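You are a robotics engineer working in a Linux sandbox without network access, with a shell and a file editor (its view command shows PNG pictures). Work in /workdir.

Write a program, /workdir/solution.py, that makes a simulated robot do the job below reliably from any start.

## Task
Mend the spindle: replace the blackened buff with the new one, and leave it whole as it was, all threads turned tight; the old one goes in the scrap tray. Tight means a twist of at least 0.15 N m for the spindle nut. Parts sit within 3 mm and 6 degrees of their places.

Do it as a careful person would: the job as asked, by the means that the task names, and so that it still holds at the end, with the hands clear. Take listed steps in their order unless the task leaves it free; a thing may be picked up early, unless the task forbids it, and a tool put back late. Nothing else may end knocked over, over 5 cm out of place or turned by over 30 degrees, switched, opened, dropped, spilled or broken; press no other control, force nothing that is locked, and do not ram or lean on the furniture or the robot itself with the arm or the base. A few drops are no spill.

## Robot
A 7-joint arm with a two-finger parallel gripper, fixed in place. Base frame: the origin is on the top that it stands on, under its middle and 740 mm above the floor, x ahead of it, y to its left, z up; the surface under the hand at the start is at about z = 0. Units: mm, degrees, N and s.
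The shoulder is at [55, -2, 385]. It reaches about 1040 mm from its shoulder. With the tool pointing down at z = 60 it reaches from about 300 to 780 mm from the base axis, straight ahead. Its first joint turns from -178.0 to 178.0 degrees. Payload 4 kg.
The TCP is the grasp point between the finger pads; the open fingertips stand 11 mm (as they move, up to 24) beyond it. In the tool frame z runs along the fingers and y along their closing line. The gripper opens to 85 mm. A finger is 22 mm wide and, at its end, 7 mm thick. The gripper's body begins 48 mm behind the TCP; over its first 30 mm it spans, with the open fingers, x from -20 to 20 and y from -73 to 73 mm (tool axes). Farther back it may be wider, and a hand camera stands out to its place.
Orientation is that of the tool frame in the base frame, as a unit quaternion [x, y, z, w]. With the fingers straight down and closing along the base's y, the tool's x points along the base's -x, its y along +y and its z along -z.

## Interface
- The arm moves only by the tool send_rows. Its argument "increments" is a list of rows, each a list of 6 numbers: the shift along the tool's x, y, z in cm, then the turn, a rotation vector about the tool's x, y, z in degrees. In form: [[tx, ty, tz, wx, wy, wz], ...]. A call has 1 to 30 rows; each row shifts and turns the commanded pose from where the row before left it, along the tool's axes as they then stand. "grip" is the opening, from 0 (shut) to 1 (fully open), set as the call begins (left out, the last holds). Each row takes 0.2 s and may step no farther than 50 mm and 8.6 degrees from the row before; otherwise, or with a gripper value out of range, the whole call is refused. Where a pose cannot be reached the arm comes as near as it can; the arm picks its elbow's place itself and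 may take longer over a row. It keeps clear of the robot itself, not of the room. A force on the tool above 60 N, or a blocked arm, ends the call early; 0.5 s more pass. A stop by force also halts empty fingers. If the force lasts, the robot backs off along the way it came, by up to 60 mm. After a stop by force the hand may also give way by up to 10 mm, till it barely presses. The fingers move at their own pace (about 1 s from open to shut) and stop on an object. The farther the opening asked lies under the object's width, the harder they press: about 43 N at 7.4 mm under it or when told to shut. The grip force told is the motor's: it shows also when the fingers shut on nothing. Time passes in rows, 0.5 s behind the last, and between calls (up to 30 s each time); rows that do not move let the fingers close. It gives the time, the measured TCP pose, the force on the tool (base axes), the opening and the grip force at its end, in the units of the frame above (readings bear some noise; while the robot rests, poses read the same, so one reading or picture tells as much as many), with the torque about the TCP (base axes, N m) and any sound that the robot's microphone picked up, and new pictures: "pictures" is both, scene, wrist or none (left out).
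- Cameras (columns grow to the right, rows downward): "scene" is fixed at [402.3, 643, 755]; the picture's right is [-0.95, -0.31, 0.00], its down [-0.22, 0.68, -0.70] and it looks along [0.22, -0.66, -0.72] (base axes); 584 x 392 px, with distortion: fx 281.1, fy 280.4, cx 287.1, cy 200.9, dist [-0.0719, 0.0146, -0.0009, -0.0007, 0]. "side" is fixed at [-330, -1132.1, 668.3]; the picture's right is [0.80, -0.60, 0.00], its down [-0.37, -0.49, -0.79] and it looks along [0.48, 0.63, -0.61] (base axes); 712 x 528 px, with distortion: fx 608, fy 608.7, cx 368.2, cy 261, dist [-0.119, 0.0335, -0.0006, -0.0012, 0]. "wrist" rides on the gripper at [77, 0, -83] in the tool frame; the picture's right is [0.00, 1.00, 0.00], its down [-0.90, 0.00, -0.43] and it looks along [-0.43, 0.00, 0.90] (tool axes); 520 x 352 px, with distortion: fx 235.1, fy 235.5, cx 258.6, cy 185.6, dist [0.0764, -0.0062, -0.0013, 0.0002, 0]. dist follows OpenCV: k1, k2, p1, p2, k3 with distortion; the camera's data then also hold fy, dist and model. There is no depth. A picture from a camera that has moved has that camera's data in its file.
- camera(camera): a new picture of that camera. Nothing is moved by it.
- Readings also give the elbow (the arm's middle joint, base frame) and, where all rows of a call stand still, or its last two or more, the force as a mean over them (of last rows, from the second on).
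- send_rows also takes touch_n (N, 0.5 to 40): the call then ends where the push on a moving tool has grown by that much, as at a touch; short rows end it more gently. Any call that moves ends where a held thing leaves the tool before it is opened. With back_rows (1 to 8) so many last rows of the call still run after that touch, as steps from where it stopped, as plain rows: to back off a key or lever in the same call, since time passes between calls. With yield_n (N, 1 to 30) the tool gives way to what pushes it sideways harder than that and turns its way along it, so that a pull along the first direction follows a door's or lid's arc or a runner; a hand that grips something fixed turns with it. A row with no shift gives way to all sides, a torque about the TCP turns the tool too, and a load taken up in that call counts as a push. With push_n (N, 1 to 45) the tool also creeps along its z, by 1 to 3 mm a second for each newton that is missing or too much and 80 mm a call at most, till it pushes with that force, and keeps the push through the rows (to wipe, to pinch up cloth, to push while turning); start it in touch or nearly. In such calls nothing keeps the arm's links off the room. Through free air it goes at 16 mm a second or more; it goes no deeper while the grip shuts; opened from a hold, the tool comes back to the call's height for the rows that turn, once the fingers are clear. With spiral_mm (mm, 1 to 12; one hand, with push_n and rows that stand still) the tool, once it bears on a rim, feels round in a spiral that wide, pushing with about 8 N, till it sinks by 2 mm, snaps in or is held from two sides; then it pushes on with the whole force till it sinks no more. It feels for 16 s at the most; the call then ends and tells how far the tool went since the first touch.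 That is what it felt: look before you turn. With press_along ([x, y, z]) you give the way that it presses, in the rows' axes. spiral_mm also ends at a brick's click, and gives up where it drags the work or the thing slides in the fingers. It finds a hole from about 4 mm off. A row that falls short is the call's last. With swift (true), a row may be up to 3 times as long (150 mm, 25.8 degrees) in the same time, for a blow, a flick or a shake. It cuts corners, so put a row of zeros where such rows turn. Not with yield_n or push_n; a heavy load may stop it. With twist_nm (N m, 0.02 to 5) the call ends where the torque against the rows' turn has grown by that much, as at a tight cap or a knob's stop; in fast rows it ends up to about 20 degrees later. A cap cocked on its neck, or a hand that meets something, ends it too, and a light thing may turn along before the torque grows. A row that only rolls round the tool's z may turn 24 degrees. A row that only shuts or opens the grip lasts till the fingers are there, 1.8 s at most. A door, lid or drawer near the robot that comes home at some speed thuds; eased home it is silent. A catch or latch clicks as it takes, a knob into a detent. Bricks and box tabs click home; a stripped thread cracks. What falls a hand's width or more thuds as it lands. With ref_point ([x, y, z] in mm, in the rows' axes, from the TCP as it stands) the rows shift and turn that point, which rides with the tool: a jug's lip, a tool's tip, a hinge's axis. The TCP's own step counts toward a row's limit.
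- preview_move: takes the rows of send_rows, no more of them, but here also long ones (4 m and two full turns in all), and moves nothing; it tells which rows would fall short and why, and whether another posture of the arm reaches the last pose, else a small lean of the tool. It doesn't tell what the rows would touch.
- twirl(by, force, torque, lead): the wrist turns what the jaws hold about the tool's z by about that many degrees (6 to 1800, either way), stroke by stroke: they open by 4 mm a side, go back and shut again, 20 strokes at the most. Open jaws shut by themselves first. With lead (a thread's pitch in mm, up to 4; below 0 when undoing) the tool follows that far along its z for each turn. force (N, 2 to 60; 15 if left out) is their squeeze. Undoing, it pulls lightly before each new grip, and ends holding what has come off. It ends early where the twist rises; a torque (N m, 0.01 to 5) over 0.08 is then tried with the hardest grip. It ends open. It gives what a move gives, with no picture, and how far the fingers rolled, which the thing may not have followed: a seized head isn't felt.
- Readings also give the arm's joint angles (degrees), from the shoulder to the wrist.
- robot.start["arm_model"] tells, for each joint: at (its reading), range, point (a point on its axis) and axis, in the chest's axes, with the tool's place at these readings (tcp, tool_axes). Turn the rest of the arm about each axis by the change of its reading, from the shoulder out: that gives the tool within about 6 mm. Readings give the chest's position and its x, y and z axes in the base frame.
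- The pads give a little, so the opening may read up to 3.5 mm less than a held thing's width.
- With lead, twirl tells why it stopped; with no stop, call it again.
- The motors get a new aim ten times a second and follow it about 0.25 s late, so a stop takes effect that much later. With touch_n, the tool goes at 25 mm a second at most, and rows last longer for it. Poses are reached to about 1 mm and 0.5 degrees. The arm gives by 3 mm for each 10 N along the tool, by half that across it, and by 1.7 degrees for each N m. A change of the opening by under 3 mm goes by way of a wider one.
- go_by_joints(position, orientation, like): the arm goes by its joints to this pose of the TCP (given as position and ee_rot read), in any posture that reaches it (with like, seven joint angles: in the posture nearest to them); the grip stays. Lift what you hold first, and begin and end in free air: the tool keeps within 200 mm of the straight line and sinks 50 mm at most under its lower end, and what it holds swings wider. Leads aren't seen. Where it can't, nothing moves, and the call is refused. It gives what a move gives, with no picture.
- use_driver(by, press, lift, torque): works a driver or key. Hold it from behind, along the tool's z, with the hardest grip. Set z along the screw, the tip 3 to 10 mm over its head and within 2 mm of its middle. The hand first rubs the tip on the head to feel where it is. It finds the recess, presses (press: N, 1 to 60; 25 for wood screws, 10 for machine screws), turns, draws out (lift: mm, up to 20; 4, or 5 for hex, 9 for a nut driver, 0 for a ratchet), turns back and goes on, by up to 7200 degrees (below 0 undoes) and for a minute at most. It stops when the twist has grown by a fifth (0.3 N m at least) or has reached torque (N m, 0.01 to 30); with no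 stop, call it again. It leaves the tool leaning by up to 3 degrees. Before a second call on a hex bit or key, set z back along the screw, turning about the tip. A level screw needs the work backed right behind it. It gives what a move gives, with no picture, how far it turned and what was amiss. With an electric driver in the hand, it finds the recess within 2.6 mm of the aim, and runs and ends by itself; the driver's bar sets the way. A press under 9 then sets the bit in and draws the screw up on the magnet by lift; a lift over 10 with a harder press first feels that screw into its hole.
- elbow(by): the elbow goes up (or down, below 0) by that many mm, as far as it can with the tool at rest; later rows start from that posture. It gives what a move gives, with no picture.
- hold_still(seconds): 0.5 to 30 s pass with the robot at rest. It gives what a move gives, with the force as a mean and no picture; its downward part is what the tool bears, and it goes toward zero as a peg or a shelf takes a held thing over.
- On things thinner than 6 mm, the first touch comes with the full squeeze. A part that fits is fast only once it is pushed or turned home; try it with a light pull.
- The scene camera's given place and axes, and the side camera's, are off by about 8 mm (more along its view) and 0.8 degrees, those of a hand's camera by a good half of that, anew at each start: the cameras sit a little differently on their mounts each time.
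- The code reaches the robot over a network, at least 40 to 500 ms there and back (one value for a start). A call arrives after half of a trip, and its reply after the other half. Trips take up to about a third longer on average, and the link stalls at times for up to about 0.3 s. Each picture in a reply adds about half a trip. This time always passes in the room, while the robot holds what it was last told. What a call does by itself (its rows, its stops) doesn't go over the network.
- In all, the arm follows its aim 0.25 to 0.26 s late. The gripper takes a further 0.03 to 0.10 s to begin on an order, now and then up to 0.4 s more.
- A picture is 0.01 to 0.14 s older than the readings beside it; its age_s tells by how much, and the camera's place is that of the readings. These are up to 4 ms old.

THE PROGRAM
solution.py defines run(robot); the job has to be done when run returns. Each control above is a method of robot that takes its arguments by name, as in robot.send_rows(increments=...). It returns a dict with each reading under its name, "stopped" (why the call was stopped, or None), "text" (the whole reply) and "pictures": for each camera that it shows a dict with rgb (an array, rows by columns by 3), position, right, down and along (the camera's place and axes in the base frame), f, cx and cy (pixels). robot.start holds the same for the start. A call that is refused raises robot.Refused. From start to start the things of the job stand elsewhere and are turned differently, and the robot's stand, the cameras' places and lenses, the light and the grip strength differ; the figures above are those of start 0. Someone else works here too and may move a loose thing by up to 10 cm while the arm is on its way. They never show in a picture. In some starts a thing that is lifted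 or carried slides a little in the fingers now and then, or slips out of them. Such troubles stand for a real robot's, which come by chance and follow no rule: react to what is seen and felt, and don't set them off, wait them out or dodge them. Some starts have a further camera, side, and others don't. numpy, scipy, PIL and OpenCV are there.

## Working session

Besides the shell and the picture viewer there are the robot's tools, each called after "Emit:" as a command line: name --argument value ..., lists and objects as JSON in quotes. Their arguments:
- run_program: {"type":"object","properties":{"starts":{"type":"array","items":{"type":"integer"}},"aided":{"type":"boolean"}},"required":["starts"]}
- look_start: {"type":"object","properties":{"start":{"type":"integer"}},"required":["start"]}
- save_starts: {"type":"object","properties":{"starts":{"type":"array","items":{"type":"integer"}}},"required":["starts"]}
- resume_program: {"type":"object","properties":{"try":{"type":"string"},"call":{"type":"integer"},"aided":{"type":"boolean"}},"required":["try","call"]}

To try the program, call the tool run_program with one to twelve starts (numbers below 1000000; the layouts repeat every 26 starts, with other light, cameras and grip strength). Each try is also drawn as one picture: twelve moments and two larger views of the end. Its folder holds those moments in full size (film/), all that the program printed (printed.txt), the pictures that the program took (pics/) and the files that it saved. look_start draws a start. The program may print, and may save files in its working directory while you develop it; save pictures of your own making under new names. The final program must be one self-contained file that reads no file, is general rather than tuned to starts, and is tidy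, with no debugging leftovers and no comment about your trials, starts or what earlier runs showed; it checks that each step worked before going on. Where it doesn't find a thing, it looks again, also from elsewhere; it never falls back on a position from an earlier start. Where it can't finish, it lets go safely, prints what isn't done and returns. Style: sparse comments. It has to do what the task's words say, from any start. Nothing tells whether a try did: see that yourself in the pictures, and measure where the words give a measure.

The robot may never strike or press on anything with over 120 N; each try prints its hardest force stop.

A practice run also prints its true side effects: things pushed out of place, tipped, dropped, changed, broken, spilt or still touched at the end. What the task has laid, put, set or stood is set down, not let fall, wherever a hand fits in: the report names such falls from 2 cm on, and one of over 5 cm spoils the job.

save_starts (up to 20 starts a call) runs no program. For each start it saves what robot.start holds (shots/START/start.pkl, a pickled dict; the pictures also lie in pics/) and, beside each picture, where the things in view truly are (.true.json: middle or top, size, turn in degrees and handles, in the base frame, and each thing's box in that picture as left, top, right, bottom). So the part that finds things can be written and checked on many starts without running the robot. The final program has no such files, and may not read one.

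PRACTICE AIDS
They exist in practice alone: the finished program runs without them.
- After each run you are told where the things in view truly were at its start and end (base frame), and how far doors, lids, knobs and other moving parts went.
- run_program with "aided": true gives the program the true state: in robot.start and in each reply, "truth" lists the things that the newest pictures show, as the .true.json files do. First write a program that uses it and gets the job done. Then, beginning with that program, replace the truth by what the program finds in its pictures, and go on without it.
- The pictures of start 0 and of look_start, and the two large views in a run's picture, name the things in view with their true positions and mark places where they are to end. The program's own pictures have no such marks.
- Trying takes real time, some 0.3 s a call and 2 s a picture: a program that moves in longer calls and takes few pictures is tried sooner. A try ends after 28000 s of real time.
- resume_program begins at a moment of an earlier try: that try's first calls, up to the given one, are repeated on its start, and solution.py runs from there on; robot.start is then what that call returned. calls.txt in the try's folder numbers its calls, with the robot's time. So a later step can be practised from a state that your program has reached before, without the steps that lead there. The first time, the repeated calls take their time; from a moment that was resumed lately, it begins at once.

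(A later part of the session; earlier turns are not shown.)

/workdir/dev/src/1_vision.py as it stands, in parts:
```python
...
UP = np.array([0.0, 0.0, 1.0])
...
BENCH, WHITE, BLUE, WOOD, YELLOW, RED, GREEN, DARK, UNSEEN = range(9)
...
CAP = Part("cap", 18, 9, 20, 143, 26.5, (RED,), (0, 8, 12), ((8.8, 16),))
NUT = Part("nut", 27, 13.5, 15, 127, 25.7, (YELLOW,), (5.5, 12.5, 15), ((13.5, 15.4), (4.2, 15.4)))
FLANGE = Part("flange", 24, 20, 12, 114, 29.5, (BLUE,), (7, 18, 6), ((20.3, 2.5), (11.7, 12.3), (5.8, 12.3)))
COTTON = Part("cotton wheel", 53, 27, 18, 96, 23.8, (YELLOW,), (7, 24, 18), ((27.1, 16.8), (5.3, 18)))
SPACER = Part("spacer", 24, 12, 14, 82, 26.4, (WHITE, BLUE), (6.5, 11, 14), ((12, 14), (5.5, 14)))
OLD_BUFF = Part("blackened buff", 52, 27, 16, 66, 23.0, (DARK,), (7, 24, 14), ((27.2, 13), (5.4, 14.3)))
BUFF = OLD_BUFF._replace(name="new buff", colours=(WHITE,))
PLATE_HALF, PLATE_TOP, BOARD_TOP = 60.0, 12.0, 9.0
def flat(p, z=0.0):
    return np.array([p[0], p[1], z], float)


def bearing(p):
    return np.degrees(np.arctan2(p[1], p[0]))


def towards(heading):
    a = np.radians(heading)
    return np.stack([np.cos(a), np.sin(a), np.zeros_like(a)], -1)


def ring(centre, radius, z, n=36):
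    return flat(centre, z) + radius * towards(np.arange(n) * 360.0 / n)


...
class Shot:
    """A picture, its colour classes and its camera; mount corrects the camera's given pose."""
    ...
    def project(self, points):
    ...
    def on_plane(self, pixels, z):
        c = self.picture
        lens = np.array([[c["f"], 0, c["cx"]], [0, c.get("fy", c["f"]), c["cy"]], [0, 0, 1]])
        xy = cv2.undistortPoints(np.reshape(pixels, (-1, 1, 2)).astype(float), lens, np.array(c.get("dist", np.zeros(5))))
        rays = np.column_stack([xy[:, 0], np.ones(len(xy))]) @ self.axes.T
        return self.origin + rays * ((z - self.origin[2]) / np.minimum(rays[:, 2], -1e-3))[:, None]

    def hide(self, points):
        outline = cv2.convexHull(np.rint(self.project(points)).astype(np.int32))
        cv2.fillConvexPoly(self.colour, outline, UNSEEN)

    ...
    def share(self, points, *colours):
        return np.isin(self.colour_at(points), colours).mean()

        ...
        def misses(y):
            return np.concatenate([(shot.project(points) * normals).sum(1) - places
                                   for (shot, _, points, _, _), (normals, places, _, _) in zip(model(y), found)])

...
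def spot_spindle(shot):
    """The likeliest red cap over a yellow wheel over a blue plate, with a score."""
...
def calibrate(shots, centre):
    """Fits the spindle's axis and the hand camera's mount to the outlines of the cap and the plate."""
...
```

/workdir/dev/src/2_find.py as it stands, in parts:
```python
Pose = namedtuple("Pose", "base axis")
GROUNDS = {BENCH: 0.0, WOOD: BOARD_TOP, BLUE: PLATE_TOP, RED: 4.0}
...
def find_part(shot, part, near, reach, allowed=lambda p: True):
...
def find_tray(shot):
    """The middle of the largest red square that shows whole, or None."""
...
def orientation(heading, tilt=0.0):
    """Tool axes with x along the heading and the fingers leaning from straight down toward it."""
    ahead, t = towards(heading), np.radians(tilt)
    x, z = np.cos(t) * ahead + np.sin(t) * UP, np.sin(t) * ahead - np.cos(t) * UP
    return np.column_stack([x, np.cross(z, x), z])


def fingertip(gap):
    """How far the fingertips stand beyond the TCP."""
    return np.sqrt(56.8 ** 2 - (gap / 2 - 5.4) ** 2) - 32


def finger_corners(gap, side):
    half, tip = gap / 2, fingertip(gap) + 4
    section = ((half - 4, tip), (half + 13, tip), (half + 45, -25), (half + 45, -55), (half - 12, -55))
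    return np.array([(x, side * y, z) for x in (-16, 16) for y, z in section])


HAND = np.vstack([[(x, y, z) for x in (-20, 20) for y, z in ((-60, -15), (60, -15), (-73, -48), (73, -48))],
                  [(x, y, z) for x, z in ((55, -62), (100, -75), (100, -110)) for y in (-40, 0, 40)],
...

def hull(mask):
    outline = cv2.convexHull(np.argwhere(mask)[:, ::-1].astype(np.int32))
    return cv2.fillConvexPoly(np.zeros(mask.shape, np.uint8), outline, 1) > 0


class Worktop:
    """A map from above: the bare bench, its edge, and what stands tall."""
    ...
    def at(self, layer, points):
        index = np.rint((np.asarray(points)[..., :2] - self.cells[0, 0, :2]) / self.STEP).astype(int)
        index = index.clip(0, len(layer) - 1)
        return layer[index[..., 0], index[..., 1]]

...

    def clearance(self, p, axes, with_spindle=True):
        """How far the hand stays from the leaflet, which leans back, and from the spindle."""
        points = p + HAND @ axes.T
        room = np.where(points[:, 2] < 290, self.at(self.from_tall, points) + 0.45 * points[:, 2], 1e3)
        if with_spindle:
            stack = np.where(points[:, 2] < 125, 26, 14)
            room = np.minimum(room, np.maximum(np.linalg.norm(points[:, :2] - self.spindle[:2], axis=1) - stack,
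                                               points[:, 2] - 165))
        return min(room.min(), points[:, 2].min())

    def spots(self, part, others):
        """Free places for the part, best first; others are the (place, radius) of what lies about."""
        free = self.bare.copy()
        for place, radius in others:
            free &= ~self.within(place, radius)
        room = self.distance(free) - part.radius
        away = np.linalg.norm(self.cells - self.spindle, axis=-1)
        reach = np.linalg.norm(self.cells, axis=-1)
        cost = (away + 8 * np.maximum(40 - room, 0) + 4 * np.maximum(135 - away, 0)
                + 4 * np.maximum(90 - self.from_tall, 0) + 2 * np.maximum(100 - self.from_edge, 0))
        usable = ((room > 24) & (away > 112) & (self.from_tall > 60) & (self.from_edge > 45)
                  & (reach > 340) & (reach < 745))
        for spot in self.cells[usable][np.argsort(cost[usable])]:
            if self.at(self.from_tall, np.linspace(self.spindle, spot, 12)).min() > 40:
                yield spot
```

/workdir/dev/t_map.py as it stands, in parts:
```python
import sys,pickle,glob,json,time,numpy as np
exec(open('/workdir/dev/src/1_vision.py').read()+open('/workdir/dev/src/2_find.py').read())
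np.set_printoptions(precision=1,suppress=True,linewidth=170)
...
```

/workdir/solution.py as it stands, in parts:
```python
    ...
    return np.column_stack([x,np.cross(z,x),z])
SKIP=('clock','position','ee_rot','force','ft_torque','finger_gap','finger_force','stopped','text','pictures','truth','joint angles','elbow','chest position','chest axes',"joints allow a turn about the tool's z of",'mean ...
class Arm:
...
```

```bash
cd /workdir/dev && python3 - <<'E'
s=open('src/2_find.py').read()
s=s.replace("""    half, tip = gap / 2, fingertip(gap) + 4
    section = ((half - 4, tip), (half + 13, tip), (half + 45, -25), (half + 45, -55), (half - 12, -55))
    return np.array([(x, side * y, z) for x in (-16, 16) for y, z in section])
""","""    half, tip = gap / 2, fingertip(gap) + 2
    section = ((half - 2, tip), (half + 10, tip), (half + 36, -35), (half + 36, -55), (half - 4, -55))
    return np.array([(x, side * y, z) for x in (-14, 14) for y, z in section])
""")
a=s.index("HAND = np.vstack"); b=s.index("def hull(mask)")
s=s[:a]+'''# Points on the hand's body, its camera and the wrist; and round the fingers with what they hold.
HAND = np.vstack([[(x, y * w, z) for x in (-20, 20) for y in np.linspace(-1, 1, 7) for w, z in ((60, -20), (73, -48))],
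                  [(x, y, z) for x, z in ((55, -62), (100, -75), (100, -110)) for y in (-40, -20, 0, 20, 40)],
                  *[ring((0, 0), r, z, 12) for r, z in ((42, -85), (48, -140), (55, -200), (60, -260), (65, -320))]])
FINGERS = np.vstack([ring((0, 0), 28, 28, 12), [(0, y, 22) for y in (-48, 0, 48)]])


'''+s[b:]
a=s.index("    def clearance("); b=s.index("    def spots(")
s=s[:a]+'''    def clearance(self, p, axes, body=HAND, with_spindle=True):
        """How far the body stays from the leaflet, which leans back, and from the spindle."""
        points = p + body @ axes.T
        room = np.where(points[:, 2] < 290, self.at(self.from_tall, points) + 0.45 * points[:, 2], 1e3)
        if with_spindle:
            beside = np.linalg.norm(points[:, :2] - self.spindle[:2], axis=1) - np.where(points[:, 2] < 125, 27, 14)
            room = np.minimum(room, np.maximum(beside, points[:, 2] - 163))
        return room.min()

'''+s[b:]
open('src/2_find.py','w').write(s)
s=open('src/1_vision.py').read()
s=s.replace("29.5, (BLUE,), (7, 18, 6)","29.5, (BLUE, DARK), (7, 18, 6)").replace("(WHITE, BLUE), (6.5, 11, 14)","(WHITE, BLUE, DARK), (6.5, 11, 14)")
open('src/1_vision.py','w').write(s)
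E
cat > src/3_arm.py <<'E'


class Failed(Exception):
    """The job cannot go on."""


class Slipped(Exception):
    """What the fingers held has left them."""


def wrap(angle):
    return (angle + 180) % 360 - 180


def angles(axes):
    heading = bearing(axes[:, 1]) + 90
    return heading, np.degrees(np.arctan2(axes[2, 0], axes[:, 0] @ towards(heading)))


class Arm:
    """Moves by rows, keeping track of the commanded pose."""

    STILL = [0.0] * 6

    def __init__(self, robot):
        self.robot = robot
        self.held = None
        self.heard = ""
        self.note(robot.start)
        self.aim, self.aim_axes = self.p, self.axes
        model = robot.start["arm_model"]
        shoulder, elbow, wrist = (np.array(model["point"][i]) for i in (1, 3, 5))
        self.shoulder = np.array(robot.start["chest position"]) + shoulder @ np.array(robot.start["chest axes"])
        self.span = np.linalg.norm(elbow - shoulder) + np.linalg.norm(wrist - elbow)
        self.hand = np.linalg.norm(model["tcp"] - wrist)

    def note(self, reply):
        self.reply = reply
        self.p = np.array(reply["position"], float)
        self.axes = Rotation.from_quat(reply["ee_rot"]).as_matrix()
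        self.gap = reply["finger_gap"]
        self.force = np.array(reply.get("mean force", reply["force"]), float)
        self.twist = reply["ft_torque"][2]
        self.stopped = reply.get("stopped")
        self.heard += str(reply.get("heard", ""))

    def reaches(self, p, axes):
        return 0.36 * self.span < np.linalg.norm(p - self.hand * axes[:, 2] - self.shoulder) < self.span - 18

    def send(self, rows, gap=None, pictures="none", **options):
        if gap is not None:
            options["grip"] = float(np.clip(gap / 85, 0, 1))
        while rows:
            part, rows = rows[:30], rows[30:]
            self.note(self.robot.send_rows(increments=[[float(v) for v in row] for row in part],
                                           pictures="none" if rows else pictures, **options))
            if self.stopped:
                self.aim, self.aim_axes = self.p, self.axes
                break
        if self.held and self.gap < self.held.width - 5:
            raise Slipped(self.held.name)

    def poses(self, start, end, step=45):
        """The poses between two (place, heading, tilt); the wrist turns the way that does not wind it up."""
        (p0, h0, t0), (p1, h1, t1) = start, end
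        h1 = h0 + wrap(bearing(p1) - bearing(p0)) + wrap(h1 - bearing(p1)) - wrap(h0 - bearing(p0))
        count = int(max(np.linalg.norm(p1 - p0) / step, np.hypot(h1 - h0, t1 - t0) / 7.8)) + 1
        return [(p0 + s * (p1 - p0), orientation(h0 + s * (h1 - h0), t0 + s * (t1 - t0)))
                for s in np.arange(1, count + 1) / count]

    def go(self, p, heading=None, tilt=0.0, step=45, still=0, **options):
        now = angles(self.aim_axes)
        rows = []
        for place, axes in self.poses((self.aim, *now), (p, *(now if heading is None else (heading, tilt))), step):
            rows.append([*((place - self.aim) @ self.aim_axes / 10),
                         *Rotation.from_matrix(self.aim_axes.T @ axes).as_rotvec(degrees=True)])
            self.aim, self.aim_axes = place, axes
        self.send(rows + [self.STILL] * still, **options)

    def go_z(self, z, **options):
        self.go(flat(self.aim, z), **options)

    def go_exactly(self, p, heading, tilt=0.0, **options):
        for _ in range(3):
            self.go(p, heading, tilt, step=20, still=2, **options)
            self.aim, self.aim_axes = self.p, self.axes
            if np.linalg.norm((self.p - p)[:2]) < 0.5 and abs(self.p[2] - p[2]) < 1:
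                break

    def set_gap(self, gap):
        self.send([self.STILL], gap)

    def roll(self, turn, lift=0.0, gap=None, **options):
        """Sets the grip, shifts up by lift, then turns clockwise as seen from above."""
        count = int(np.ceil(abs(turn) / 24))
        rows = [self.STILL] * (gap is not None) + [[0, 0, -lift / 10, 0, 0, 0]] * (lift != 0)
        self.aim = self.aim - lift * self.aim_axes[:, 2]
        self.aim_axes = self.aim_axes @ Rotation.from_rotvec([0, 0, turn], degrees=True).as_matrix()
        self.send(rows + [[0, 0, 0, 0, 0, turn / count]] * count, gap, **options)

    def feel_for_hole(self, width):
        self.send([self.STILL] * 3, push_n=8, spiral_mm=width, press_along=[float(v) for v in -UP @ self.axes])
        self.aim, self.aim_axes = self.p, self.axes
E
cat > src/4_job.py <<'E'


SPINDLE_TIP = 155.0
OVER_SPINDLE = 205.0
LOOK_HEIGHT = 110.0
BUFF_TILT = 35.0  # straight from above, the palm would meet the spindle's tip before the fingers reach a buff
THREAD_START, PITCH = 134.5, 1.25
STROKE, STROKE_FROM = 192.0, -72.0
TIGHT = 0.3
STACK = (CAP, NUT, FLANGE, COTTON, SPACER)


class Job:
    def __init__(self, robot):
        self.arm = Arm(robot)
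        self.start_pictures = robot.start["pictures"]
        self.mount, self.bench, self.top = np.zeros(6), None, None
        self.spindle = self.tray = self.grasp = self.buff_spot = None
        self.mounted = [OLD_BUFF, *STACK[::-1]]
        self.places = {}
        self.blocked = []

    # Looking

    def shot(self):
        arm = self.arm
        picture = (arm.reply.get("pictures") or {}).get("wrist") or arm.robot.camera(camera="wrist")["pictures"]["wrist"]
        shot = Shot(picture, self.mount, self.bench)
        for side in (-1, 1):
            shot.hide(arm.p + finger_corners(arm.gap, side) @ arm.axes.T)
        return shot

    def look(self, p, heading, tilt=0.0, **options):
        if self.top:
            self.travel(p, heading, tilt, still=2, pictures="wrist", **options)
        else:
            self.arm.go(p, heading, tilt, still=2, pictures="wrist", **options)
        return self.shot()

    def overviews(self, centre):
        heading = bearing(centre)
        yield self.look(flat(centre - 60 * towards(heading), 370), heading, gap=85)
        yield self.look(flat(centre + 20 * towards(heading), 350), heading, 20)

    def spindle_guesses(self):
        yield from sorted((spot_spindle(Shot(p)) for p in self.start_pictures.values()), key=lambda g: -g[0])
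        ahead, height = bearing(self.arm.p), max(self.arm.p[2], 350)
        for swing in (0, -30, 30):
            for turn in (0, 75, -75):
                p = flat(470 * towards(ahead + swing), height)
                yield spot_spindle(self.look(p, ahead + swing + turn, 12))

    def survey(self):
        for score, guess in self.spindle_guesses():
            if score < 0.25:
                continue
            shots = list(self.overviews(guess))
            (score, centre), (other_score, other) = map(spot_spindle, shots)
            if min(score, other_score) < 0.25 or np.linalg.norm(centre - other) > 25:
                continue
            heading = bearing(centre)
            self.arm.go(flat(centre, 260), heading)
            shots += [self.look(flat(centre, OVER_SPINDLE), heading + turn) for turn in (100, 15, -70)]
            score, close = spot_spindle(shots[3])
            if score < 0.25:
                continue
            self.spindle, _, self.mount, quality = calibrate(shots, close)
            if quality > 0.6:
                break
        else:
            raise Failed("the spindle was not found")
        self.bench = shots[1].bench
        self.top = Worktop(shots, self.spindle)
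        self.tray = find_tray(shots[1])
        found = [find_part(shot, BUFF, self.spindle, 480, self.on_worktop) for shot in shots]
        self.places[BUFF] = next((pose.base for pose in found if pose), None)
        if self.places[BUFF] is None:
            self.places[BUFF] = self.search(BUFF, self.spindle)
        if self.tray is None:
            self.tray = self.search_tray()
        self.buff_spot = next(self.spots(BUFF), None)

    def on_worktop(self, p):
        return (self.top.at(self.top.from_tall, p) > 5 and self.top.at(self.top.from_edge, p) > 0
                and np.linalg.norm((p - self.spindle)[:2]) > 35)

    def views_round(self, near):
        """Pictures of the place, then of the bench round it, then of all the bench."""
        heading = bearing(near)
        p = flat(near * min(1.0, 690 / np.linalg.norm(near[:2])), 300)
        for turn in (0, 80, -70):
            yield self.look(p, heading + turn, 10)
        ahead = bearing(self.spindle)
        for reach in (480, 680, 380):
            for turn in (0, 80, -70):
                yield self.look(flat(reach * towards(ahead), 340), ahead + turn, 15)

    def hide_spindle(self, shot):
        for part in self.mounted:
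            shot.hide(np.vstack([ring(self.spindle, part.radius + 2, part.seat + z) for z in (0, part.height)]))
        shot.hide(np.vstack([ring(self.spindle, 29, z) for z in (PLATE_TOP, 66)]))
        shot.hide(np.vstack([ring(self.spindle, 8, z) for z in (66, SPINDLE_TIP)]))
        return shot

    def search(self, part, near):
        for shot in self.views_round(near):
            pose = find_part(self.hide_spindle(shot), part, near, 450, self.on_worktop)
            if pose:
                return pose.base
        raise Failed(f"the {part.name} was not found")

    def search_tray(self):
        for shot in self.views_round(self.spindle + 180 * towards(bearing(self.spindle))):
            tray = find_tray(shot)
            if tray is not None:
                return tray
        raise Failed("the scrap tray was not found")

    def locate(self, part):
        """Measures the part's pose from close above it, seeking it first if it has been moved."""
        for _ in range(5):
            near = self.places[part]
            heading = min(self.headings(flat(near, LOOK_HEIGHT), 0.0), default=(0, None))[1]
            height = LOOK_HEIGHT if heading is not None else OVER_SPINDLE
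            heading = bearing(near) if heading is None else heading
            shot = self.hide_spindle(self.look(flat(near, height), heading, gap=70))
            pose = find_part(shot, part, near, 130, self.on_worktop)
            self.places[part] = pose.base if pose else self.search(part, near)
            if pose and np.linalg.norm((pose.base - near)[:2]) < 15:
                return pose, shot
        raise Failed(f"the {part.name} could not be measured")

    # Moving about

    def travel(self, p, heading, tilt=0.0, **options):
        """Goes up, across at the lowest height that is clear, and down."""
        arm, body = self.arm, np.vstack([HAND, FINGERS])
        now = angles(arm.aim_axes)
        for height in (90.0, OVER_SPINDLE, 260.0, 330.0):
            start, end = flat(arm.aim, max(arm.aim[2], height)), flat(p, max(p[2], height))
            way = arm.poses((start, *now), (end, heading, tilt), 12)
            if min(self.top.clearance(q, axes, body) for q, axes in way) > 9:
                break
        if start[2] > arm.aim[2] + 3:
            arm.go(start)
        if end[2] > p[2]:
            arm.go(end, heading, tilt, gap=options.get("gap"))
        arm.go(p, heading, tilt, **options)

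    def headings(self, p, tilt, shift=lambda axes: 0):
        """The headings, with their costs, at which the hand has room with its TCP at p + shift(axes)."""
        # Leaning straight outward would take the wrist through its singular pose.
        turns, best = (np.arange(45, 121, 15), 75) if tilt > 20 else (np.arange(-75, 106, 15), 0)
        for turn in turns:
            heading = bearing(p) + turn
            axes = orientation(heading, tilt)
            room = self.top.clearance(p + shift(axes), axes)
            if room > 8 and self.arm.reaches(p + shift(axes), axes):
                yield 0.1 * abs(turn - best) + max(30 - room, 0), heading

    def spots(self, part):
        others = [(p, other.radius) for other, p in self.places.items() if other is not part] + self.blocked
        if self.buff_spot is not None and part is not BUFF:
            others.append((self.buff_spot, BUFF.radius))
        for spot in self.top.spots(part, others):
            if part not in (BUFF, OLD_BUFF) or min(self.headings(flat(spot, 25), BUFF_TILT), default=(99,))[0] < 8:
                yield spot

    # Holding

    def grip_point(self, part, pose, heading, tilt):
        return pose.base + part.grip * UP + (tilt > 20) * 2 * (UP - towards(heading))

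    def close_on(self, part, pose):
        arm = self.arm
        arm.set_gap(part.width - 10)
        if abs(arm.gap - part.width) > 3.5:
            arm.set_gap(part.width + 14)
            return False
        self.grasp = Pose((pose.base - arm.p) @ arm.axes * [1, 0, 1], pose.axis @ arm.axes * [1, 0, 1])
        arm.held = part
        return True

    def let_go(self, room=12):
        part, self.arm.held = self.arm.held, None
        self.arm.set_gap(part.width + room)

    def upright_tilt(self):
        return float(np.clip(np.degrees(np.arctan2(self.grasp.axis[0], -self.grasp.axis[2])), -18, 55))

    def holding_at(self, base, heading):
        """The TCP's pose that stands the held part on base."""
        tilt = self.upright_tilt()
        return base - orientation(heading, tilt) @ self.grasp.base, heading, tilt

    def clutter(self, shot, part, pose, heading, tilt):
        """How much of the ground where the fingers come down shows edges or lies out of sight."""
        ahead = towards(heading)
        across = np.cross(UP, ahead)
        points = np.array([pose.base + 3 * UP + x * ahead + side * y * across for side in (-1, 1)
                           for x in np.arange(-15, 16 + 0.3 * tilt, 2) for y in np.arange(5, 22, 2) + part.width / 2])
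        outside = np.linalg.norm(shot.on_plane(shot.project(points), pose.base[2] + part.height)[:, :2]
                                 - pose.base[:2], axis=1) > part.radius + 3
        outside &= np.linalg.norm((points - pose.base)[:, :2], axis=1) > part.radius + 4
        slope = np.hypot(*np.gradient(shot.light))
        u, v = shot.project(points[outside]).T
        return float((ndimage.map_coordinates(slope, [v, u], order=1, cval=1.0) > 0.07).mean())

    def pick(self, part, pose, shot, tilt):
        """Takes up a loose part; False if no grip has room or the grip misses."""
        arm = self.arm
        leaning = pose.axis[2] < np.cos(np.radians(7))
        options = []
        for cost, heading in self.headings(pose.base + part.grip * UP, tilt):
            if leaning:
                cost += 100 * abs(np.cross(UP, towards(heading)) @ pose.axis)
            else:
                cost += 300 * self.clutter(shot, part, pose, heading, tilt)
            options.append((cost, heading))
        cost, heading = min(options, default=(np.inf, None))
        if heading is None or tilt > 20 and (leaning or cost > 12):
            return False
        p = self.grip_point(part, pose, heading, tilt)
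        self.travel(p + 28 * UP, heading, tilt, gap=part.width + 15)
        arm.go_exactly(p + 24 * UP, heading, tilt)
        arm.go(p, step=5, touch_n=4)
        if arm.stopped:
            arm.go_z(arm.p[2] + 1.5)
        if arm.p[2] < p[2] + 7 and self.close_on(part, pose):
            del self.places[part]
            arm.go_z(90, step=20)
            return True
        arm.go_z(LOOK_HEIGHT)
        return False

    def fetch(self, part):
        tilt = BUFF_TILT if part in (BUFF, OLD_BUFF) else 0.0
        for _ in range(5):
            pose, shot = self.locate(part)
            if self.pick(part, pose, shot, tilt):
                return
            if tilt and self.pick(part, *self.locate(part), 0.0):
                self.park(part)
        raise Failed(f"the {part.name} could not be picked up")

    def set_down(self, base, heading, room=12):
        arm, part = self.arm, self.arm.held
        p, heading, tilt = self.holding_at(base, heading)
        self.travel(p + 16 * UP, heading, tilt)
        arm.go(p - 6 * UP, step=2.5, touch_n=3)
        self.let_go(room)
        self.places[part] = base
        arm.go_z(90)

    def park(self, part):
        for _ in range(8):
            tilt = self.upright_tilt()
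            spot, heading = next(((spot, heading) for spot in self.spots(part)
                                  for _, heading in sorted(self.headings(spot + part.grip * UP, tilt))), (None, None))
            if spot is None:
                break
            shot = self.look(flat(spot, OVER_SPINDLE), heading, tilt)
            points = np.vstack([ring(spot, r, 0) for r in np.arange(4, part.radius + 18, 4)])
            if shot.share(points, BENCH, UNSEEN) > 0.95:
                return self.set_down(spot, heading)
            self.blocked.append((spot, part.radius))
        raise Failed(f"there is no room to set the {part.name} down")

    def scrap(self, part):
        arm = self.arm
        for _ in range(3):
            heading = bearing(self.tray) + 35
            tray = find_tray(self.look(flat(self.tray - 150 * towards(bearing(self.tray)), 230), heading,
                                       self.upright_tilt()))
            if tray is not None:
                break
            self.tray = self.search_tray()
        else:
            raise Failed("the scrap tray was not found")
        self.tray = tray
        for inward, turn in ((0, 35), (0, 25), (10, 25), (20, 25), (20, 10), (0, 60), (0, 90)):
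            base = flat(tray - inward * towards(bearing(tray)), GROUNDS[RED])
            p, heading, tilt = self.holding_at(base, bearing(tray) + turn)
            axes = orientation(heading, tilt)
            if arm.reaches(p, axes) and self.top.clearance(p, axes) > 8:
                return self.set_down(base, heading, 9)
        raise Failed("the scrap tray is out of reach")

    # At the spindle

    def work_heading(self, part):
        return (bearing(self.spindle) + 75, BUFF_TILT) if part in (BUFF, OLD_BUFF) else (bearing(self.spindle), 0.0)

    def grip_on_spindle(self, part):
        arm = self.arm
        heading, tilt = self.work_heading(part)
        pose = Pose(flat(self.spindle, part.seat), UP)
        p = self.grip_point(part, pose, heading, tilt)
        self.travel(flat(p, OVER_SPINDLE), heading, tilt, gap=part.width + 16)
        arm.go_exactly(p + 22 * UP, heading, tilt)
        arm.go(p, step=5, touch_n=5)
        if arm.stopped:
            arm.go_z(arm.p[2] + 1)
        return arm.p[2] < p[2] + 6 and self.close_on(part, pose)

    def take_off(self, part):
        arm = self.arm
        if not self.grip_on_spindle(part):
            arm.go_z(OVER_SPINDLE)
            raise Failed(f"the {part.name} was not found on the spindle")
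        if part is NUT:
            self.unscrew()
        self.mounted.remove(part)
        arm.go_z(OVER_SPINDLE, step=10)

    def unscrew(self):
        arm = self.arm
        lead = PITCH * STROKE / 360
        self.let_go(9)
        arm.roll(-STROKE_FROM)
        for _ in range(22):
            arm.roll(-STROKE, lift=2.5, gap=NUT.width - 8)
            if arm.force[2] > -2.5:
                z = arm.aim[2]
                arm.go_z(z + 6, step=2, touch_n=7, still=2)
                if not arm.stopped and arm.force[2] > -3:
                    arm.held = NUT
                    return
                arm.go_z(z)
            arm.roll(STROKE, lift=lead - 2.5, gap=NUT.width + 9)
        arm.go_z(OVER_SPINDLE)
        raise Failed("the nut does not come off")

    def slide_on(self, part, seat):
        """Lowers the held part over the shaft until its underside is at seat."""
        arm = self.arm
        heading = self.work_heading(part)[0]
        home = self.holding_at(flat(self.spindle, seat), heading)[0][2]
        for _ in range(3):
            p, heading, tilt = self.holding_at(flat(self.spindle, SPINDLE_TIP + 9), heading)
            self.travel(flat(p, OVER_SPINDLE), heading, tilt)
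            arm.go_exactly(p, heading, tilt)
            for _ in range(4):
                arm.go_z(home - 4, step=4, touch_n=5)
                if arm.p[2] < home + 4:
                    return
                arm.feel_for_hole(4 if arm.p[2] > p[2] - 14 else 2)
            arm.go_z(OVER_SPINDLE, step=10)
        raise Failed(f"the {part.name} does not go on")

    def put_on(self, part):
        self.slide_on(part, THREAD_START if part is NUT else part.seat + 2 * (part is CAP))
        if part is CAP:
            self.press_cap()
        self.let_go(9)
        self.mounted.append(part)
        if part is NUT:
            self.screw_on()
        self.arm.go_z(OVER_SPINDLE, step=20)

    def screw_on(self):
        arm = self.arm
        first = bearing(self.spindle) + STROKE_FROM + STROKE
        z = THREAD_START + NUT.grip
        for _ in range(22):
            self.rewind(first, z)
            arm.roll(STROKE, lift=-2, gap=NUT.width - 3.5, twist_nm=0.12)
            z = max(z - PITCH * STROKE / 360, NUT.seat + NUT.grip)
            if arm.stopped:
                self.rewind(first - 60, z)
                if self.tighten():
                    return self.check_nut()
        raise Failed("the nut does not come tight")

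    def rewind(self, heading, z):
        arm = self.arm
        ahead = bearing(self.spindle)
        turn = wrap(angles(arm.aim_axes)[0] - ahead) - wrap(heading - ahead)
        arm.roll(turn or 0.1, lift=z - arm.aim[2], gap=NUT.width + 9)
        if np.linalg.norm((arm.p - self.spindle)[:2]) > 1.2:
            arm.go_exactly(flat(self.spindle, z), heading)

    def tighten(self):
        arm = self.arm
        rest = arm.twist
        arm.set_gap(0)
        twists = [0.0]
        for _ in range(24):
            arm.roll(4 if twists[-1] < 0.08 else 1.5)
            twists.append(arm.twist - rest / 2)
            if twists[-1] > TIGHT:
                return True
        return np.median(twists[-5:]) > 0.2

    def check_nut(self):
        """Feels the nut's top with the fingertips, one on each side of the shaft."""
        arm = self.arm
        top, gap = NUT.seat + NUT.height, 15
        arm.set_gap(NUT.width + 9)
        arm.go_z(top + fingertip(gap) + 12, step=10)
        arm.go(flat(self.spindle, top + fingertip(gap) + 9), bearing(self.spindle), gap=gap, still=3)
        arm.go_z(top + fingertip(gap) - 4, step=1.5, touch_n=3)
        error = arm.p[2] - fingertip(gap) - top
        if abs(error) > 2.5:
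            raise Failed(f"the nut is tight {error:.1f} mm from its seat")

    def press_cap(self):
        arm = self.arm
        for _ in range(3):
            arm.go_z(arm.p[2] - 8, step=1.5, touch_n=14)
            arm.send([arm.STILL] * 2)
            if "snap" in arm.heard.rpartition("pop")[2]:
                return
            arm.feel_for_hole(2)
        raise Failed("the cap does not click home")

    # The job

    def carry(self, part, deliver):
        for _ in range(5):
            try:
                if part in self.mounted:
                    self.take_off(part)
                else:
                    self.fetch(part)
                return deliver(part)
            except Slipped:
                self.arm.held = None
                self.places[part] = flat(self.arm.p)
        raise Failed(f"the {part.name} keeps slipping")

    def steps(self):
        yield "find the spindle, the new buff and the tray", self.survey
        for part in STACK:
            yield f"take the {part.name} off", lambda part=part: self.carry(part, self.park)
        yield "put the blackened buff in the tray", lambda: self.carry(OLD_BUFF, self.scrap)
        for part in (BUFF, *STACK[::-1]):
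            yield f"put the {part.name} on", lambda part=part: self.carry(part, self.put_on)

    def withdraw(self):
        arm = self.arm
        if arm.held:
            try:
                self.park(arm.held)
            except (Failed, Slipped):
                arm.held = None
        arm.set_gap(max(arm.gap, 40))
        arm.go_z(max(arm.p[2], 300))


def run(robot):
    job = Job(robot)
    steps = list(job.steps())
    for done, (_, step) in enumerate(steps):
        try:
            step()
        except (Failed, robot.Refused) as trouble:
            print(f"Stopped: {trouble}. Not done: " + "; ".join(name for name, _ in steps[done:]) + ".")
            break
    else:
        print("The spindle is mended and the blackened buff is in the scrap tray.")
    job.withdraw()
E
cat > wrap.py <<'E'


# ---- development wrapper ----
import pickle as _pk, traceback as _tb, sys as _sys
np.set_printoptions(precision=1, suppress=True, linewidth=200)
_log = None
def L(*a):
    print(*a, file=_log, flush=True)
class _Spy:
    def __init__(s, r):
        s.r = r; s.start = r.start; s.Refused = r.Refused; s.n = 0; s.T = {}
    def __getattr__(s, name):
        f = getattr(s.r, name)
        def call(**k):
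            o = f(**k); s.n += 1
            fr = _sys._getframe(1); who = []
            while fr and len(who) < 9:
                n = fr.f_code.co_name
                if n not in ('send', 'inner', '<lambda>', 'carry', 'run', '_run', '<listcomp>', '<genexpr>') and fr.f_globals is globals(): who.append(n)
                fr = fr.f_back
            opt = {a: (round(b * 85) if a == 'grip' else b) for a, b in k.items() if a not in ('increments', 'pictures', 'press_along')}
            if 'position' in o:
                h, t = angles(Rotation.from_quat(o['ee_rot']).as_matrix())
                L(s.n, o['clock'], '/'.join(who[::-1]), len(k.get('increments', [])), opt or '', np.array(o['position']), f'h{h:.0f} t{t:.0f}', 'F', np.array(o.get('mean force', o['force'])), 'Mz', o['ft_torque'][2], 'g', o['finger_gap'],
                  'q', np.round(o['joint angles']).astype(int)[[2, 4, 5, 6]], (o['stopped'] or '')[11:75], o.get('heard', ''), [v for a, v in o.items() if 'out of reach' in a] or '')
            else: L(s.n, name, o.get('text', '')[:200] if name != 'camera' else '')
            for t in o.get('truth') or []:
                old = s.T.get(t['name']); new = (t.get('centre') or t.get('top'), t.get('tilt'))
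                if old is None or np.abs(np.array(old[0]) - new[0]).max() > 1.5 or abs((old[1] or 0) - (new[1] or 0)) > 1: L('      TRUE', t['name'], *new); s.T[t['name']] = new
            if (o.get('pictures') or {}).get('wrist'):
                d = dict(o['pictures']['wrist']); a = _job.arm
                if 'position' in o: d.update(p=np.array(o['position']), R=Rotation.from_quat(o['ee_rot']).as_matrix(), gap=o['finger_gap'])
                else: d.update(p=a.p, R=a.axes, gap=a.gap)
                d.update(truth={t['name']: t for t in o.get('truth') or []}, mount=_job.mount, bench=_job.bench, held=a.held and a.held.name, grasp=_job.grasp and tuple(_job.grasp), spindle=_job.spindle, who=who)
                _pk.dump(d, open(f'w{s.n:03d}.pkl', 'wb'))
            return o
        return call
def _short(v):
    if isinstance(v, Part): return v.name
    if isinstance(v, (float, np.floating)): return f'{v:.2f}'
    if isinstance(v, np.ndarray): return np.array2string(v, precision=2)
    if isinstance(v, (tuple, list)): return '(' + ' '.join(_short(x) for x in v) + ')'
    return str(v) if v is None or isinstance(v, (bool, int, str, np.bool_)) else '.'
def _trace(ns, name):
    f = ns[name] if isinstance(ns, dict) else getattr(ns, name)
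    def inner(*a, **k):
        r = f(*a, **k); L('    #', name, _short([x for x in a if isinstance(x, Part)]), '->', _short(r)); return r
    ns.__setitem__(name, inner) if isinstance(ns, dict) else setattr(ns, name, inner)
for _n in ('calibrate', 'find_part', 'find_tray', 'spot_spindle', 'find_fallen'):
    if _n in globals(): _trace(globals(), _n)
for _n in ('pick', 'tighten', 'measure_grasp'):
    if hasattr(Job, _n): _trace(Job, _n)
_init = Job.__init__
def _i(self, robot):
    global _job
    _job = self; _init(self, robot)
Job.__init__ = _i
_run = run
def run(robot):
    global _log
    _log = open('log.txt', 'w')
    try: _run(_Spy(robot))
    except Exception:
        L(_tb.format_exc()); print(_tb.format_exc()[-600:])
E
cat > build.sh <<'E'
#!/bin/bash
cd /workdir/dev; cat src/*.py > /workdir/solution.py
[ "$1" = final ] || cat wrap.py >> /workdir/solution.py
python3 -c "exec(open('/workdir/solution.py').read())" && wc -l /workdir/solution.py
E
chmod +x build.sh; ./build.sh; python3 -m pyflakes /workdir/solution.py 2>&1 | head
```

```text
992 /workdir/solution.py
python3.13: No module named pyflakes
```

Emit:
run_program --starts '[0,4,13,24]' --aided true

```text
start 0: the program ran to its end; ended at 308 s after 135 calls; force stops 0; side effects: none; picture: runs/011_start0/film.png
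truly, at the start (base frame, mm): spindle stand middle [130.0, -566.0, 77.0], turned -116.0 degrees; green abrasive wheel middle [130.0, -566.0, 46.0], turned -116.0 degrees; buff middle [104.0, -414.0, 15.0], turned 135.0 degrees; stitched cotton wheel middle [130.0, -566.0, 105.0], turned -116.0 degrees; clamp flange middle [130.0, -566.0, 120.0], turned -116.0 degrees; spindle nut middle [130.0, -566.0, 134.0], turned -116.0 degrees; tip cap middle [130.0, -566.0, 153.0], turned -116.0 degrees; blackened buff middle [130.0, -566.0, 74.0], turned -116.0 degrees; worn tray top [43.0, -777.0, 4.0], turned -102.0 degrees; spindle leaflet middle [367.0, -573.0, 133.0], turned -91.0 degrees; spares board middle [79.0, -294.0, 9.0], turned -72.0 degrees
truly, at the end (base frame, mm): spindle stand middle [130.0, -566.0, 77.0], turned -116.0 degrees; green abrasive wheel middle [130.0, -566.0, 46.0], turned -116.0 degrees; wheel spacer middle [130.0, -566.0, 59.0], turned -116.0 degrees; buff middle [271.0, -294.0, 8.0], turned 164.0 degrees; wheel spacer middle [45.0, -477.0, 7.0], turned -138.0 degrees; stitched cotton wheel middle [-59.0, -616.0, 9.0], turned -134.0 degrees; clamp flange middle [186.0, -443.0, 6.0], turned -106.0 degrees; spindle nut middle [19.0, -642.0, 8.0], turned -97.0 degrees; tip cap middle [158.0, -699.0, 10.0], turned -117.0 degrees; blackened buff middle [42.0, -776.0, 12.0], turned -169.0 degrees; worn tray top [43.0, -777.0, 4.0], turned -102.0 degrees; spares board middle [79.0, -294.0, 9.0], turned -72.0 degrees; spindle leaflet middle [367.0, -573.0, 133.0], turned -91.0 degrees; polishing cloth middle [286.0, 46.0, 17.0], its own corners [[221.0, 106.0, 12.0], [199.0, 33.0, 10.0], [349.0, 27.0, 1.0], [337.0, 143.0, 1.0]], 25% lying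 open
Stopped: there is no room to set the new buff down. Not done: put the new buff on; put the spacer on; put the cotton wheel on; put the flange on; put the nut on; put the cap on.

start 4: the program ran to its end; ended at 302 s after 128 calls; force stops 0; side effects: none; picture: runs/011_start4/film.png
truly, at the start (base frame, mm): spindle stand middle [105.0, -666.0, 77.0], turned -88.0 degrees; green abrasive wheel middle [105.0, -666.0, 46.0], turned -88.0 degrees; buff middle [214.0, -423.0, 8.0], turned 91.0 degrees; stitched cotton wheel middle [105.0, -666.0, 105.0], turned -88.0 degrees; clamp flange middle [105.0, -666.0, 120.0], turned -88.0 degrees; spindle nut middle [105.0, -666.0, 134.0], turned -88.0 degrees; tip cap middle [105.0, -666.0, 153.0], turned -88.0 degrees; blackened buff middle [105.0, -666.0, 74.0], turned -88.0 degrees; worn tray top [93.0, -830.0, 4.0], turned -94.0 degrees; spares board middle [41.0, -335.0, 9.0], turned -87.0 degrees; spindle leaflet middle [391.0, -586.0, 133.0], turned -92.0 degrees
truly, at the end (base frame, mm): spindle stand middle [105.0, -666.0, 77.0], turned -88.0 degrees; green abrasive wheel middle [105.0, -666.0, 46.0], turned -88.0 degrees; buff middle [214.0, -423.0, 8.0], turned 91.0 degrees; wheel spacer middle [-6.0, -527.0, 7.0], turned -99.0 degrees; stitched cotton wheel middle [205.0, -558.0, 9.0], turned -77.0 degrees; clamp flange middle [62.0, -537.0, 6.0], turned -136.0 degrees; spindle nut middle [-5.0, -592.0, 8.0], turned -81.0 degrees; tip cap middle [134.0, -535.0, 10.0], turned -54.0 degrees; blackened buff middle [105.0, -665.0, 74.0], turned -92.0 degrees; worn tray top [93.0, -830.0, 4.0], turned -94.0 degrees; spares board middle [41.0, -335.0, 9.0], turned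 -87.0 degrees
Stopped: the blackened buff was not found. Not done: put the blackened buff in the tray; put the new buff on; put the spacer on; put the cotton wheel on; put the flange on; put the nut on; put the cap on.

start 13: the program ran to its end; ended at 418 s after 215 calls; force stops 0; side effects: none; picture: runs/011_start13/film.png
truly, at the start (base frame, mm): spindle stand middle [-2.0, -508.0, 77.0], turned -117.0 degrees; green abrasive wheel middle [-2.0, -508.0, 46.0], turned -117.0 degrees; buff middle [77.0, -277.0, 17.0], turned -59.0 degrees; stitched cotton wheel middle [-2.0, -508.0, 105.0], turned -117.0 degrees; clamp flange middle [-2.0, -508.0, 120.0], turned -117.0 degrees; spindle nut middle [-2.0, -508.0, 134.0], turned -117.0 degrees; tip cap middle [-2.0, -508.0, 153.0], turned -117.0 degrees; blackened buff middle [-2.0, -508.0, 74.0], turned -117.0 degrees; worn tray top [74.0, -749.0, 4.0], turned -124.0 degrees; spares board middle [37.0, -259.0, 9.0], turned -94.0 degrees
truly, at the end (base frame, mm): spindle stand middle [-2.0, -506.0, 77.0], turned -118.0 degrees; green abrasive wheel middle [-2.0, -506.0, 46.0], turned -118.0 degrees; buff middle [-1.0, -506.0, 74.0], turned -75.0 degrees; stitched cotton wheel middle [-1.0, -506.0, 105.0], turned -120.0 degrees; clamp flange middle [-2.0, -506.0, 120.0], turned -108.0 degrees; spindle nut middle [-2.0, -506.0, 142.0], turned -97.0 degrees; tip cap middle [131.0, -479.0, 10.0], turned -101.0 degrees; blackened buff middle [76.0, -748.0, 12.0], turned -155.0 degrees; worn tray top [74.0, -749.0, 4.0], turned -124.0 degrees; spares board middle [37.0, -259.0, 9.0], turned -94.0 degrees; scrap tray middle [74.0, -749.0, 15.0], turned -124.0 degrees; spindle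 leaflet middle [343.0, -500.0, 133.0], turned -93.0 degrees
on
    self.screw_on()
    ~~~~~~~~~~~~~^^
  File "solution.py", line 832, in screw_on
    self.rewind(first, z)
    ~~~~~~~~~~~^^^^^^^^^^
  File "solution.py", line 845, in rewind
    arm.roll(turn or 0.1, lift=z - arm.aim[2], gap=NUT.width + 9)
    ~~~~~~~~^^^^^^^^^^^^^^^^^^^^^^^^^^^^^^^^^^^^^^^^^^^^^^^^^^^^^
  File "solution.py", line 459, in roll
    rows = [self.STILL] * (gap is not None) + [[0, 0, -lift / 10, 0, 0, 0]] * (lift != 0)
                                              ~~~~~~~~~~~~~~~~~~~~~~~~~~~~~~^~~~~~~~~~~~~
TypeError: can't multiply sequence by non-int of type 'numpy.bool'

start 24: the program ran to its end; ended at 422 s after 204 calls; force stops 0; side effects: none; picture: runs/011_start24/film.png
truly, at the start (base frame, mm): spindle stand middle [344.0, 517.0, 77.0], turned 46.0 degrees; green abrasive wheel middle [344.0, 517.0, 46.0], turned 46.0 degrees; buff middle [407.0, 412.0, 8.0], turned -113.0 degrees; stitched cotton wheel middle [344.0, 517.0, 105.0], turned 46.0 degrees; clamp flange middle [344.0, 517.0, 120.0], turned 46.0 degrees; spindle nut middle [344.0, 517.0, 134.0], turned 46.0 degrees; tip cap middle [344.0, 517.0, 153.0], turned 46.0 degrees; blackened buff middle [344.0, 517.0, 74.0], turned 46.0 degrees; worn tray top [575.0, 569.0, 4.0], turned 30.0 degrees; spares board middle [239.0, 249.0, 9.0], turned 59.0 degrees; spindle leaflet middle [143.0, 576.0, 133.0], turned 44.0 degrees
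truly, at the end (base frame, mm): spindle stand middle [344.0, 516.0, 77.0], turned 46.0 degrees; green abrasive wheel middle [344.0, 517.0, 46.0], turned 46.0 degrees; buff middle [345.0, 516.0, 74.0], turned -70.0 degrees; stitched cotton wheel middle [344.0, 516.0, 105.0], turned 46.0 degrees; clamp flange middle [344.0, 516.0, 120.0], turned 45.0 degrees; spindle nut middle [344.0, 516.0, 142.0], turned 72.0 degrees; tip cap middle [338.0, 381.0, 10.0], turned 27.0 degrees; blackened buff middle [575.0, 568.0, 12.0], turned -5.0 degrees; worn tray top [575.0, 569.0, 4.0], turned 30.0 degrees; spindle leaflet middle [143.0, 576.0, 133.0], turned 44.0 degrees; scrap tray middle [575.0, 569.0, 15.0], turned 30.0 degrees; spares board middle [239.0, 249.0, 9.0], turned 59.0 degrees
on
    self.screw_on()
    ~~~~~~~~~~~~~^^
  File "solution.py", line 832, in screw_on
    self.rewind(first, z)
    ~~~~~~~~~~~^^^^^^^^^^
  File "solution.py", line 845, in rewind
    arm.roll(turn or 0.1, lift=z - arm.aim[2], gap=NUT.width + 9)
    ~~~~~~~~^^^^^^^^^^^^^^^^^^^^^^^^^^^^^^^^^^^^^^^^^^^^^^^^^^^^^
  File "solution.py", line 459, in roll
    rows = [self.STILL] * (gap is not None) + [[0, 0, -lift / 10, 0, 0, 0]] * (lift != 0)
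                                              ~~~~~~~~~~~~~~~~~~~~~~~~~~~~~~^~~~~~~~~~~~~
TypeError: can't multiply sequence by non-int of type 'numpy.bool'
```

```bash
cd /workdir/runs; cut -c1-200 011_start13/log.txt | sed -n '1,62p'
```

```text
    # spot_spindle () -> (0.67 [ -10.83 -523.73    0.  ])
    # spot_spindle () -> (0.63 [  -7.55 -499.8     0.  ])
    # spot_spindle () -> (0.83 [  -3.14 -510.03    0.  ])
1 3.9 survey/overviews/look/go 14 {'grip': 85} [  -3.2 -449.9  369.9] h270 t0 F [ 0.2 -0.1 -0.3] Mz 0.01 g 85.1 q [-15   6  72   2]   
      TRUE spindle stand [-2.0, -508.0, 77.0] 0
      TRUE green abrasive wheel [-2.0, -508.0, 46.0] 0
      TRUE buff [77.0, -277.0, 17.0] 0
      TRUE stitched cotton wheel [-2.0, -508.0, 105.0] 0
      TRUE clamp flange [-2.0, -508.0, 120.0] 0
      TRUE spindle nut [-2.0, -508.0, 134.0] 0
      TRUE tip cap [-2.0, -508.0, 153.0] 0
      TRUE blackened buff [-2.0, -508.0, 74.0] 0
      TRUE worn tray [74.0, -749.0, 4.0] None
      TRUE spares board [37.0, -259.0, 9.0] 0
      TRUE spindle leaflet [343.0, -500.0, 133.0] 0
2 5.7 survey/overviews/look/go 5  [  -3.3 -528.3  351. ] h270 t20 F [-0.1 -0.7 -0.3] Mz -0.03 g 85.1 q [-17   6  44   2]   
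      TRUE scrap tray [74.0, -749.0, 15.0] 0
    # spot_spindle () -> (1.00 [  -8.18 -509.53    0.  ])
    # spot_spindle () -> (0.78 [  -9.09 -508.1     0.  ])
3 7.1 survey/go 3  [  -7.5 -509.6  259.4] h269 t0 F [ 0.   0.1 -0.4] Mz 0.01 g 85.1 q [-13   9  60   0]   
4 10.7 survey/look/go 15  [  -8.3 -509.6  205. ] h9 t-0 F [-0.1 -0.2 -0.2] Mz -0.01 g 85.1 q [-37  31  57  82]   
5 14.1 survey/look/go 13  [  -8.5 -509.7  205.8] h-76 t0 F [ 0. -0.  0.] Mz -0.02 g 85.1 q [-16  13  53  11]   
6 17.4 survey/look/go 13  [  -8.6 -509.6  205.4] h199 t-0 F [-0.1  0.1 -0.2] Mz -0.02 g 85.1 q [  7  -6  52 -58]   
    # spot_spindle () -> (0.58 [  -6.99 -511.55    0.  ])
    # calibrate () -> ([  -1.35 -507.26    0.  ] 63.42 [-5.91  2.36  1.35  0.14 -0.27  0.21] 0.98)
    # find_tray () -> [  73.82 -747.94    0.  ]
    # find_part (new buff) -> ([  77.4  -275.44    9.  ] [0. 0. 1.])
    # find_part (new buff) -> ([  77.49 -274.69    9.  ] [0. 0. 1.])
    # find_part (new buff) -> None
    # find_part (new buff) -> None
    # find_part (new buff) -> None
7 23.3 take_off/grip_on_spindle/travel/go 10 {'grip': 34} [  -0.6 -507.   204.9] h270 t0 F [ 0.7 -0.5  0.3] Mz 0.01 g 34.5 q [-12  10  52  -1]   
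8 24.5 take_off/grip_on_spindle/go_exactly/go 3  [  -1.4 -507.5  192.3] h270 t0 F [-0.  -0.1 -0.2] Mz -0.01 g 34.5 q [-11  10  50  -1]   
9 26.1 take_off/grip_on_spindle/go 5 {'touch_n': 5} [  -0.9 -506.2  168.2] h270 t0 F [ 0.3  0.1 -0.1] Mz -0.02 g 34.5 q [-10  10  46  -1]   
10 27.6 take_off/grip_on_spindle/close_on/set_gap 1 {'grip': 8} [  -2.  -507.   168.8] h270 t0 F [-1.2 -0.2 -0.1] Mz 0.05 g 17.8 q [-10  10  47  -1]   
11 29.0 take_off/go_z/go 4  [  -1.6 -506.9  204.1] h270 t0 F [-0.8 -0.5 -0.2] Mz -0.01 g 17.8 q [-12  10  52  -2]  pop 
      TRUE tip cap [-2.0, -508.0, 189.0] 0
12 30.6 park/look/travel/go 5  [ 131.4 -478.2  204.1] h-75 t0 F [ 0.9 -0.   0.1] Mz -0.01 g 17.8 q [-16  13  49  -4]   
      TRUE tip cap [132.0, -479.0, 189.0] 0
13 32.0 park/set_down/travel/go 3  [ 130.2 -477.5   90.7] h-75 t0 F [-0.6  1.4  0.4] Mz 0.02 g 17.8 q [-12  16  34  -6]   
      TRUE tip cap [131.0, -478.0, 75.0] 0
14 33.1 park/set_down/travel/go 2  [ 131.5 -477.8   43.1] h-75 t0 F [-0.2  0.   0. ] Mz 0.01 g 17.8 q [-10  16  28  -7]   
      TRUE tip cap [132.0, -479.0, 28.0] 0
15 35.5 park/set_down/go 9 {'touch_n': 3} [ 131.4 -478.4   25.5] h-75 t0 F [-0.1  0.4  0.8] Mz 0.02 g 17.8 q [-9 17 26 -7] row 9: the force on the tool changed by as much as was asked; th  
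      TRUE tip cap [131.0, -479.0, 10.0] 0
16 36.5 park/set_down/let_go/set_gap 1 {'grip': 30} [ 131.3 -478.3   25.5] h-75 t0 F [0.1 0.1 0.1] Mz -0.02 g 29.5 q [-9 17 26 -7]   
17 37.5 park/set_down/go_z/go 2  [ 129.8 -476.6   91.3] h-75 t0 F [ 0.7 -0.7  0.9] Mz -0.04 g 29.5 q [-11  15  33  -6]   
18 38.7 take_off/grip_on_spindle/travel/go 3  [ 130.1 -476.9  206.5] h-75 t0 F [ 0.7  0.2 -0.4] Mz 0.0 g 29.5 q [-15  12  49  -3]   
19 40.2 take_off/grip_on_spindle/travel/go 4 {'grip': 43} [  -2.  -507.1  205.2] h270 t0 F [-1.   0.1  0.5] Mz 0.02 g 42.8 q [-11   9  52   0]   
20 41.6 take_off/grip_on_spindle/go_exactly/go 4  [  -2.2 -506.7  174.4] h-90 t0 F [-0.   0.2 -0.6] Mz 0.0 g 42.8 q [-10   9  47   0]   
21 42.8 take_off/grip_on_spindle/go_exactly/go 3  [  -1.7 -508.1  174.8] h270 t0 F [ 0.3 -0.2  0.1] Mz -0.02 g 42.8 q [-10   9  48  -1]   
22 44.0 take_off/grip_on_spindle/go_exactly/go 3  [  -1.3 -507.4  174.6] h270 t0 F [-0.   0.1 -0.1] Mz -0.01 g 42.8 q [-10   9  47  -1]   
23 45.6 take_off/grip_on_spindle/go 5 {'touch_n': 5} [  -0.8 -506.3  152.3] h270 t-1 F [0.  0.8 0.4] Mz 0.01 g 42.8 q [-9  9 45 -1]   
24 47.0 take_off/grip_on_spindle/close_on/set_gap 1 {'grip': 17} [  -1.8 -507.2  153.4] h270 t-0 F [-1.4 -0.6  0.6] Mz 0.03 g 27.1 q [-9  9 46 -1]   
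25 48.1 take_off/unscrew/let_go/set_gap 1 {'grip': 36} [  -1.1 -506.8  153.1] h270 t-0 F [-0.5 -0.2  0.3] Mz -0.02 g 36.3 q [-9  9 45 -1]   
26 49.5 take_off/unscrew/roll 3  [  -0.8 -506.9  152.7] h198 t-0 F [ 0.2  0.2 -0.3] Mz -0.03 g 36.3 q [ 39 -37  52 -35]   
27 53.4 take_off/unscrew/roll 10 {'grip': 19} [  -3.4 -506.5  152.8] h30 t-0 F [-4.4 -0.6 -7.3] Mz -0.03 g 26.9 q [-54  52  60  87]   
      TRUE spindle stand [-2.0, -506.0, 78.0] 0
      TRUE green abrasive wheel [-2.0, -505.0, 46.0] 0
      TRUE stitched cotton wheel [-2.0, -506.0, 105.0] 0
      TRUE clamp flange [-2.0, -506.0, 120.0] 0
      TRUE spindle nut [-2.0, -506.0, 135.0] 0
```

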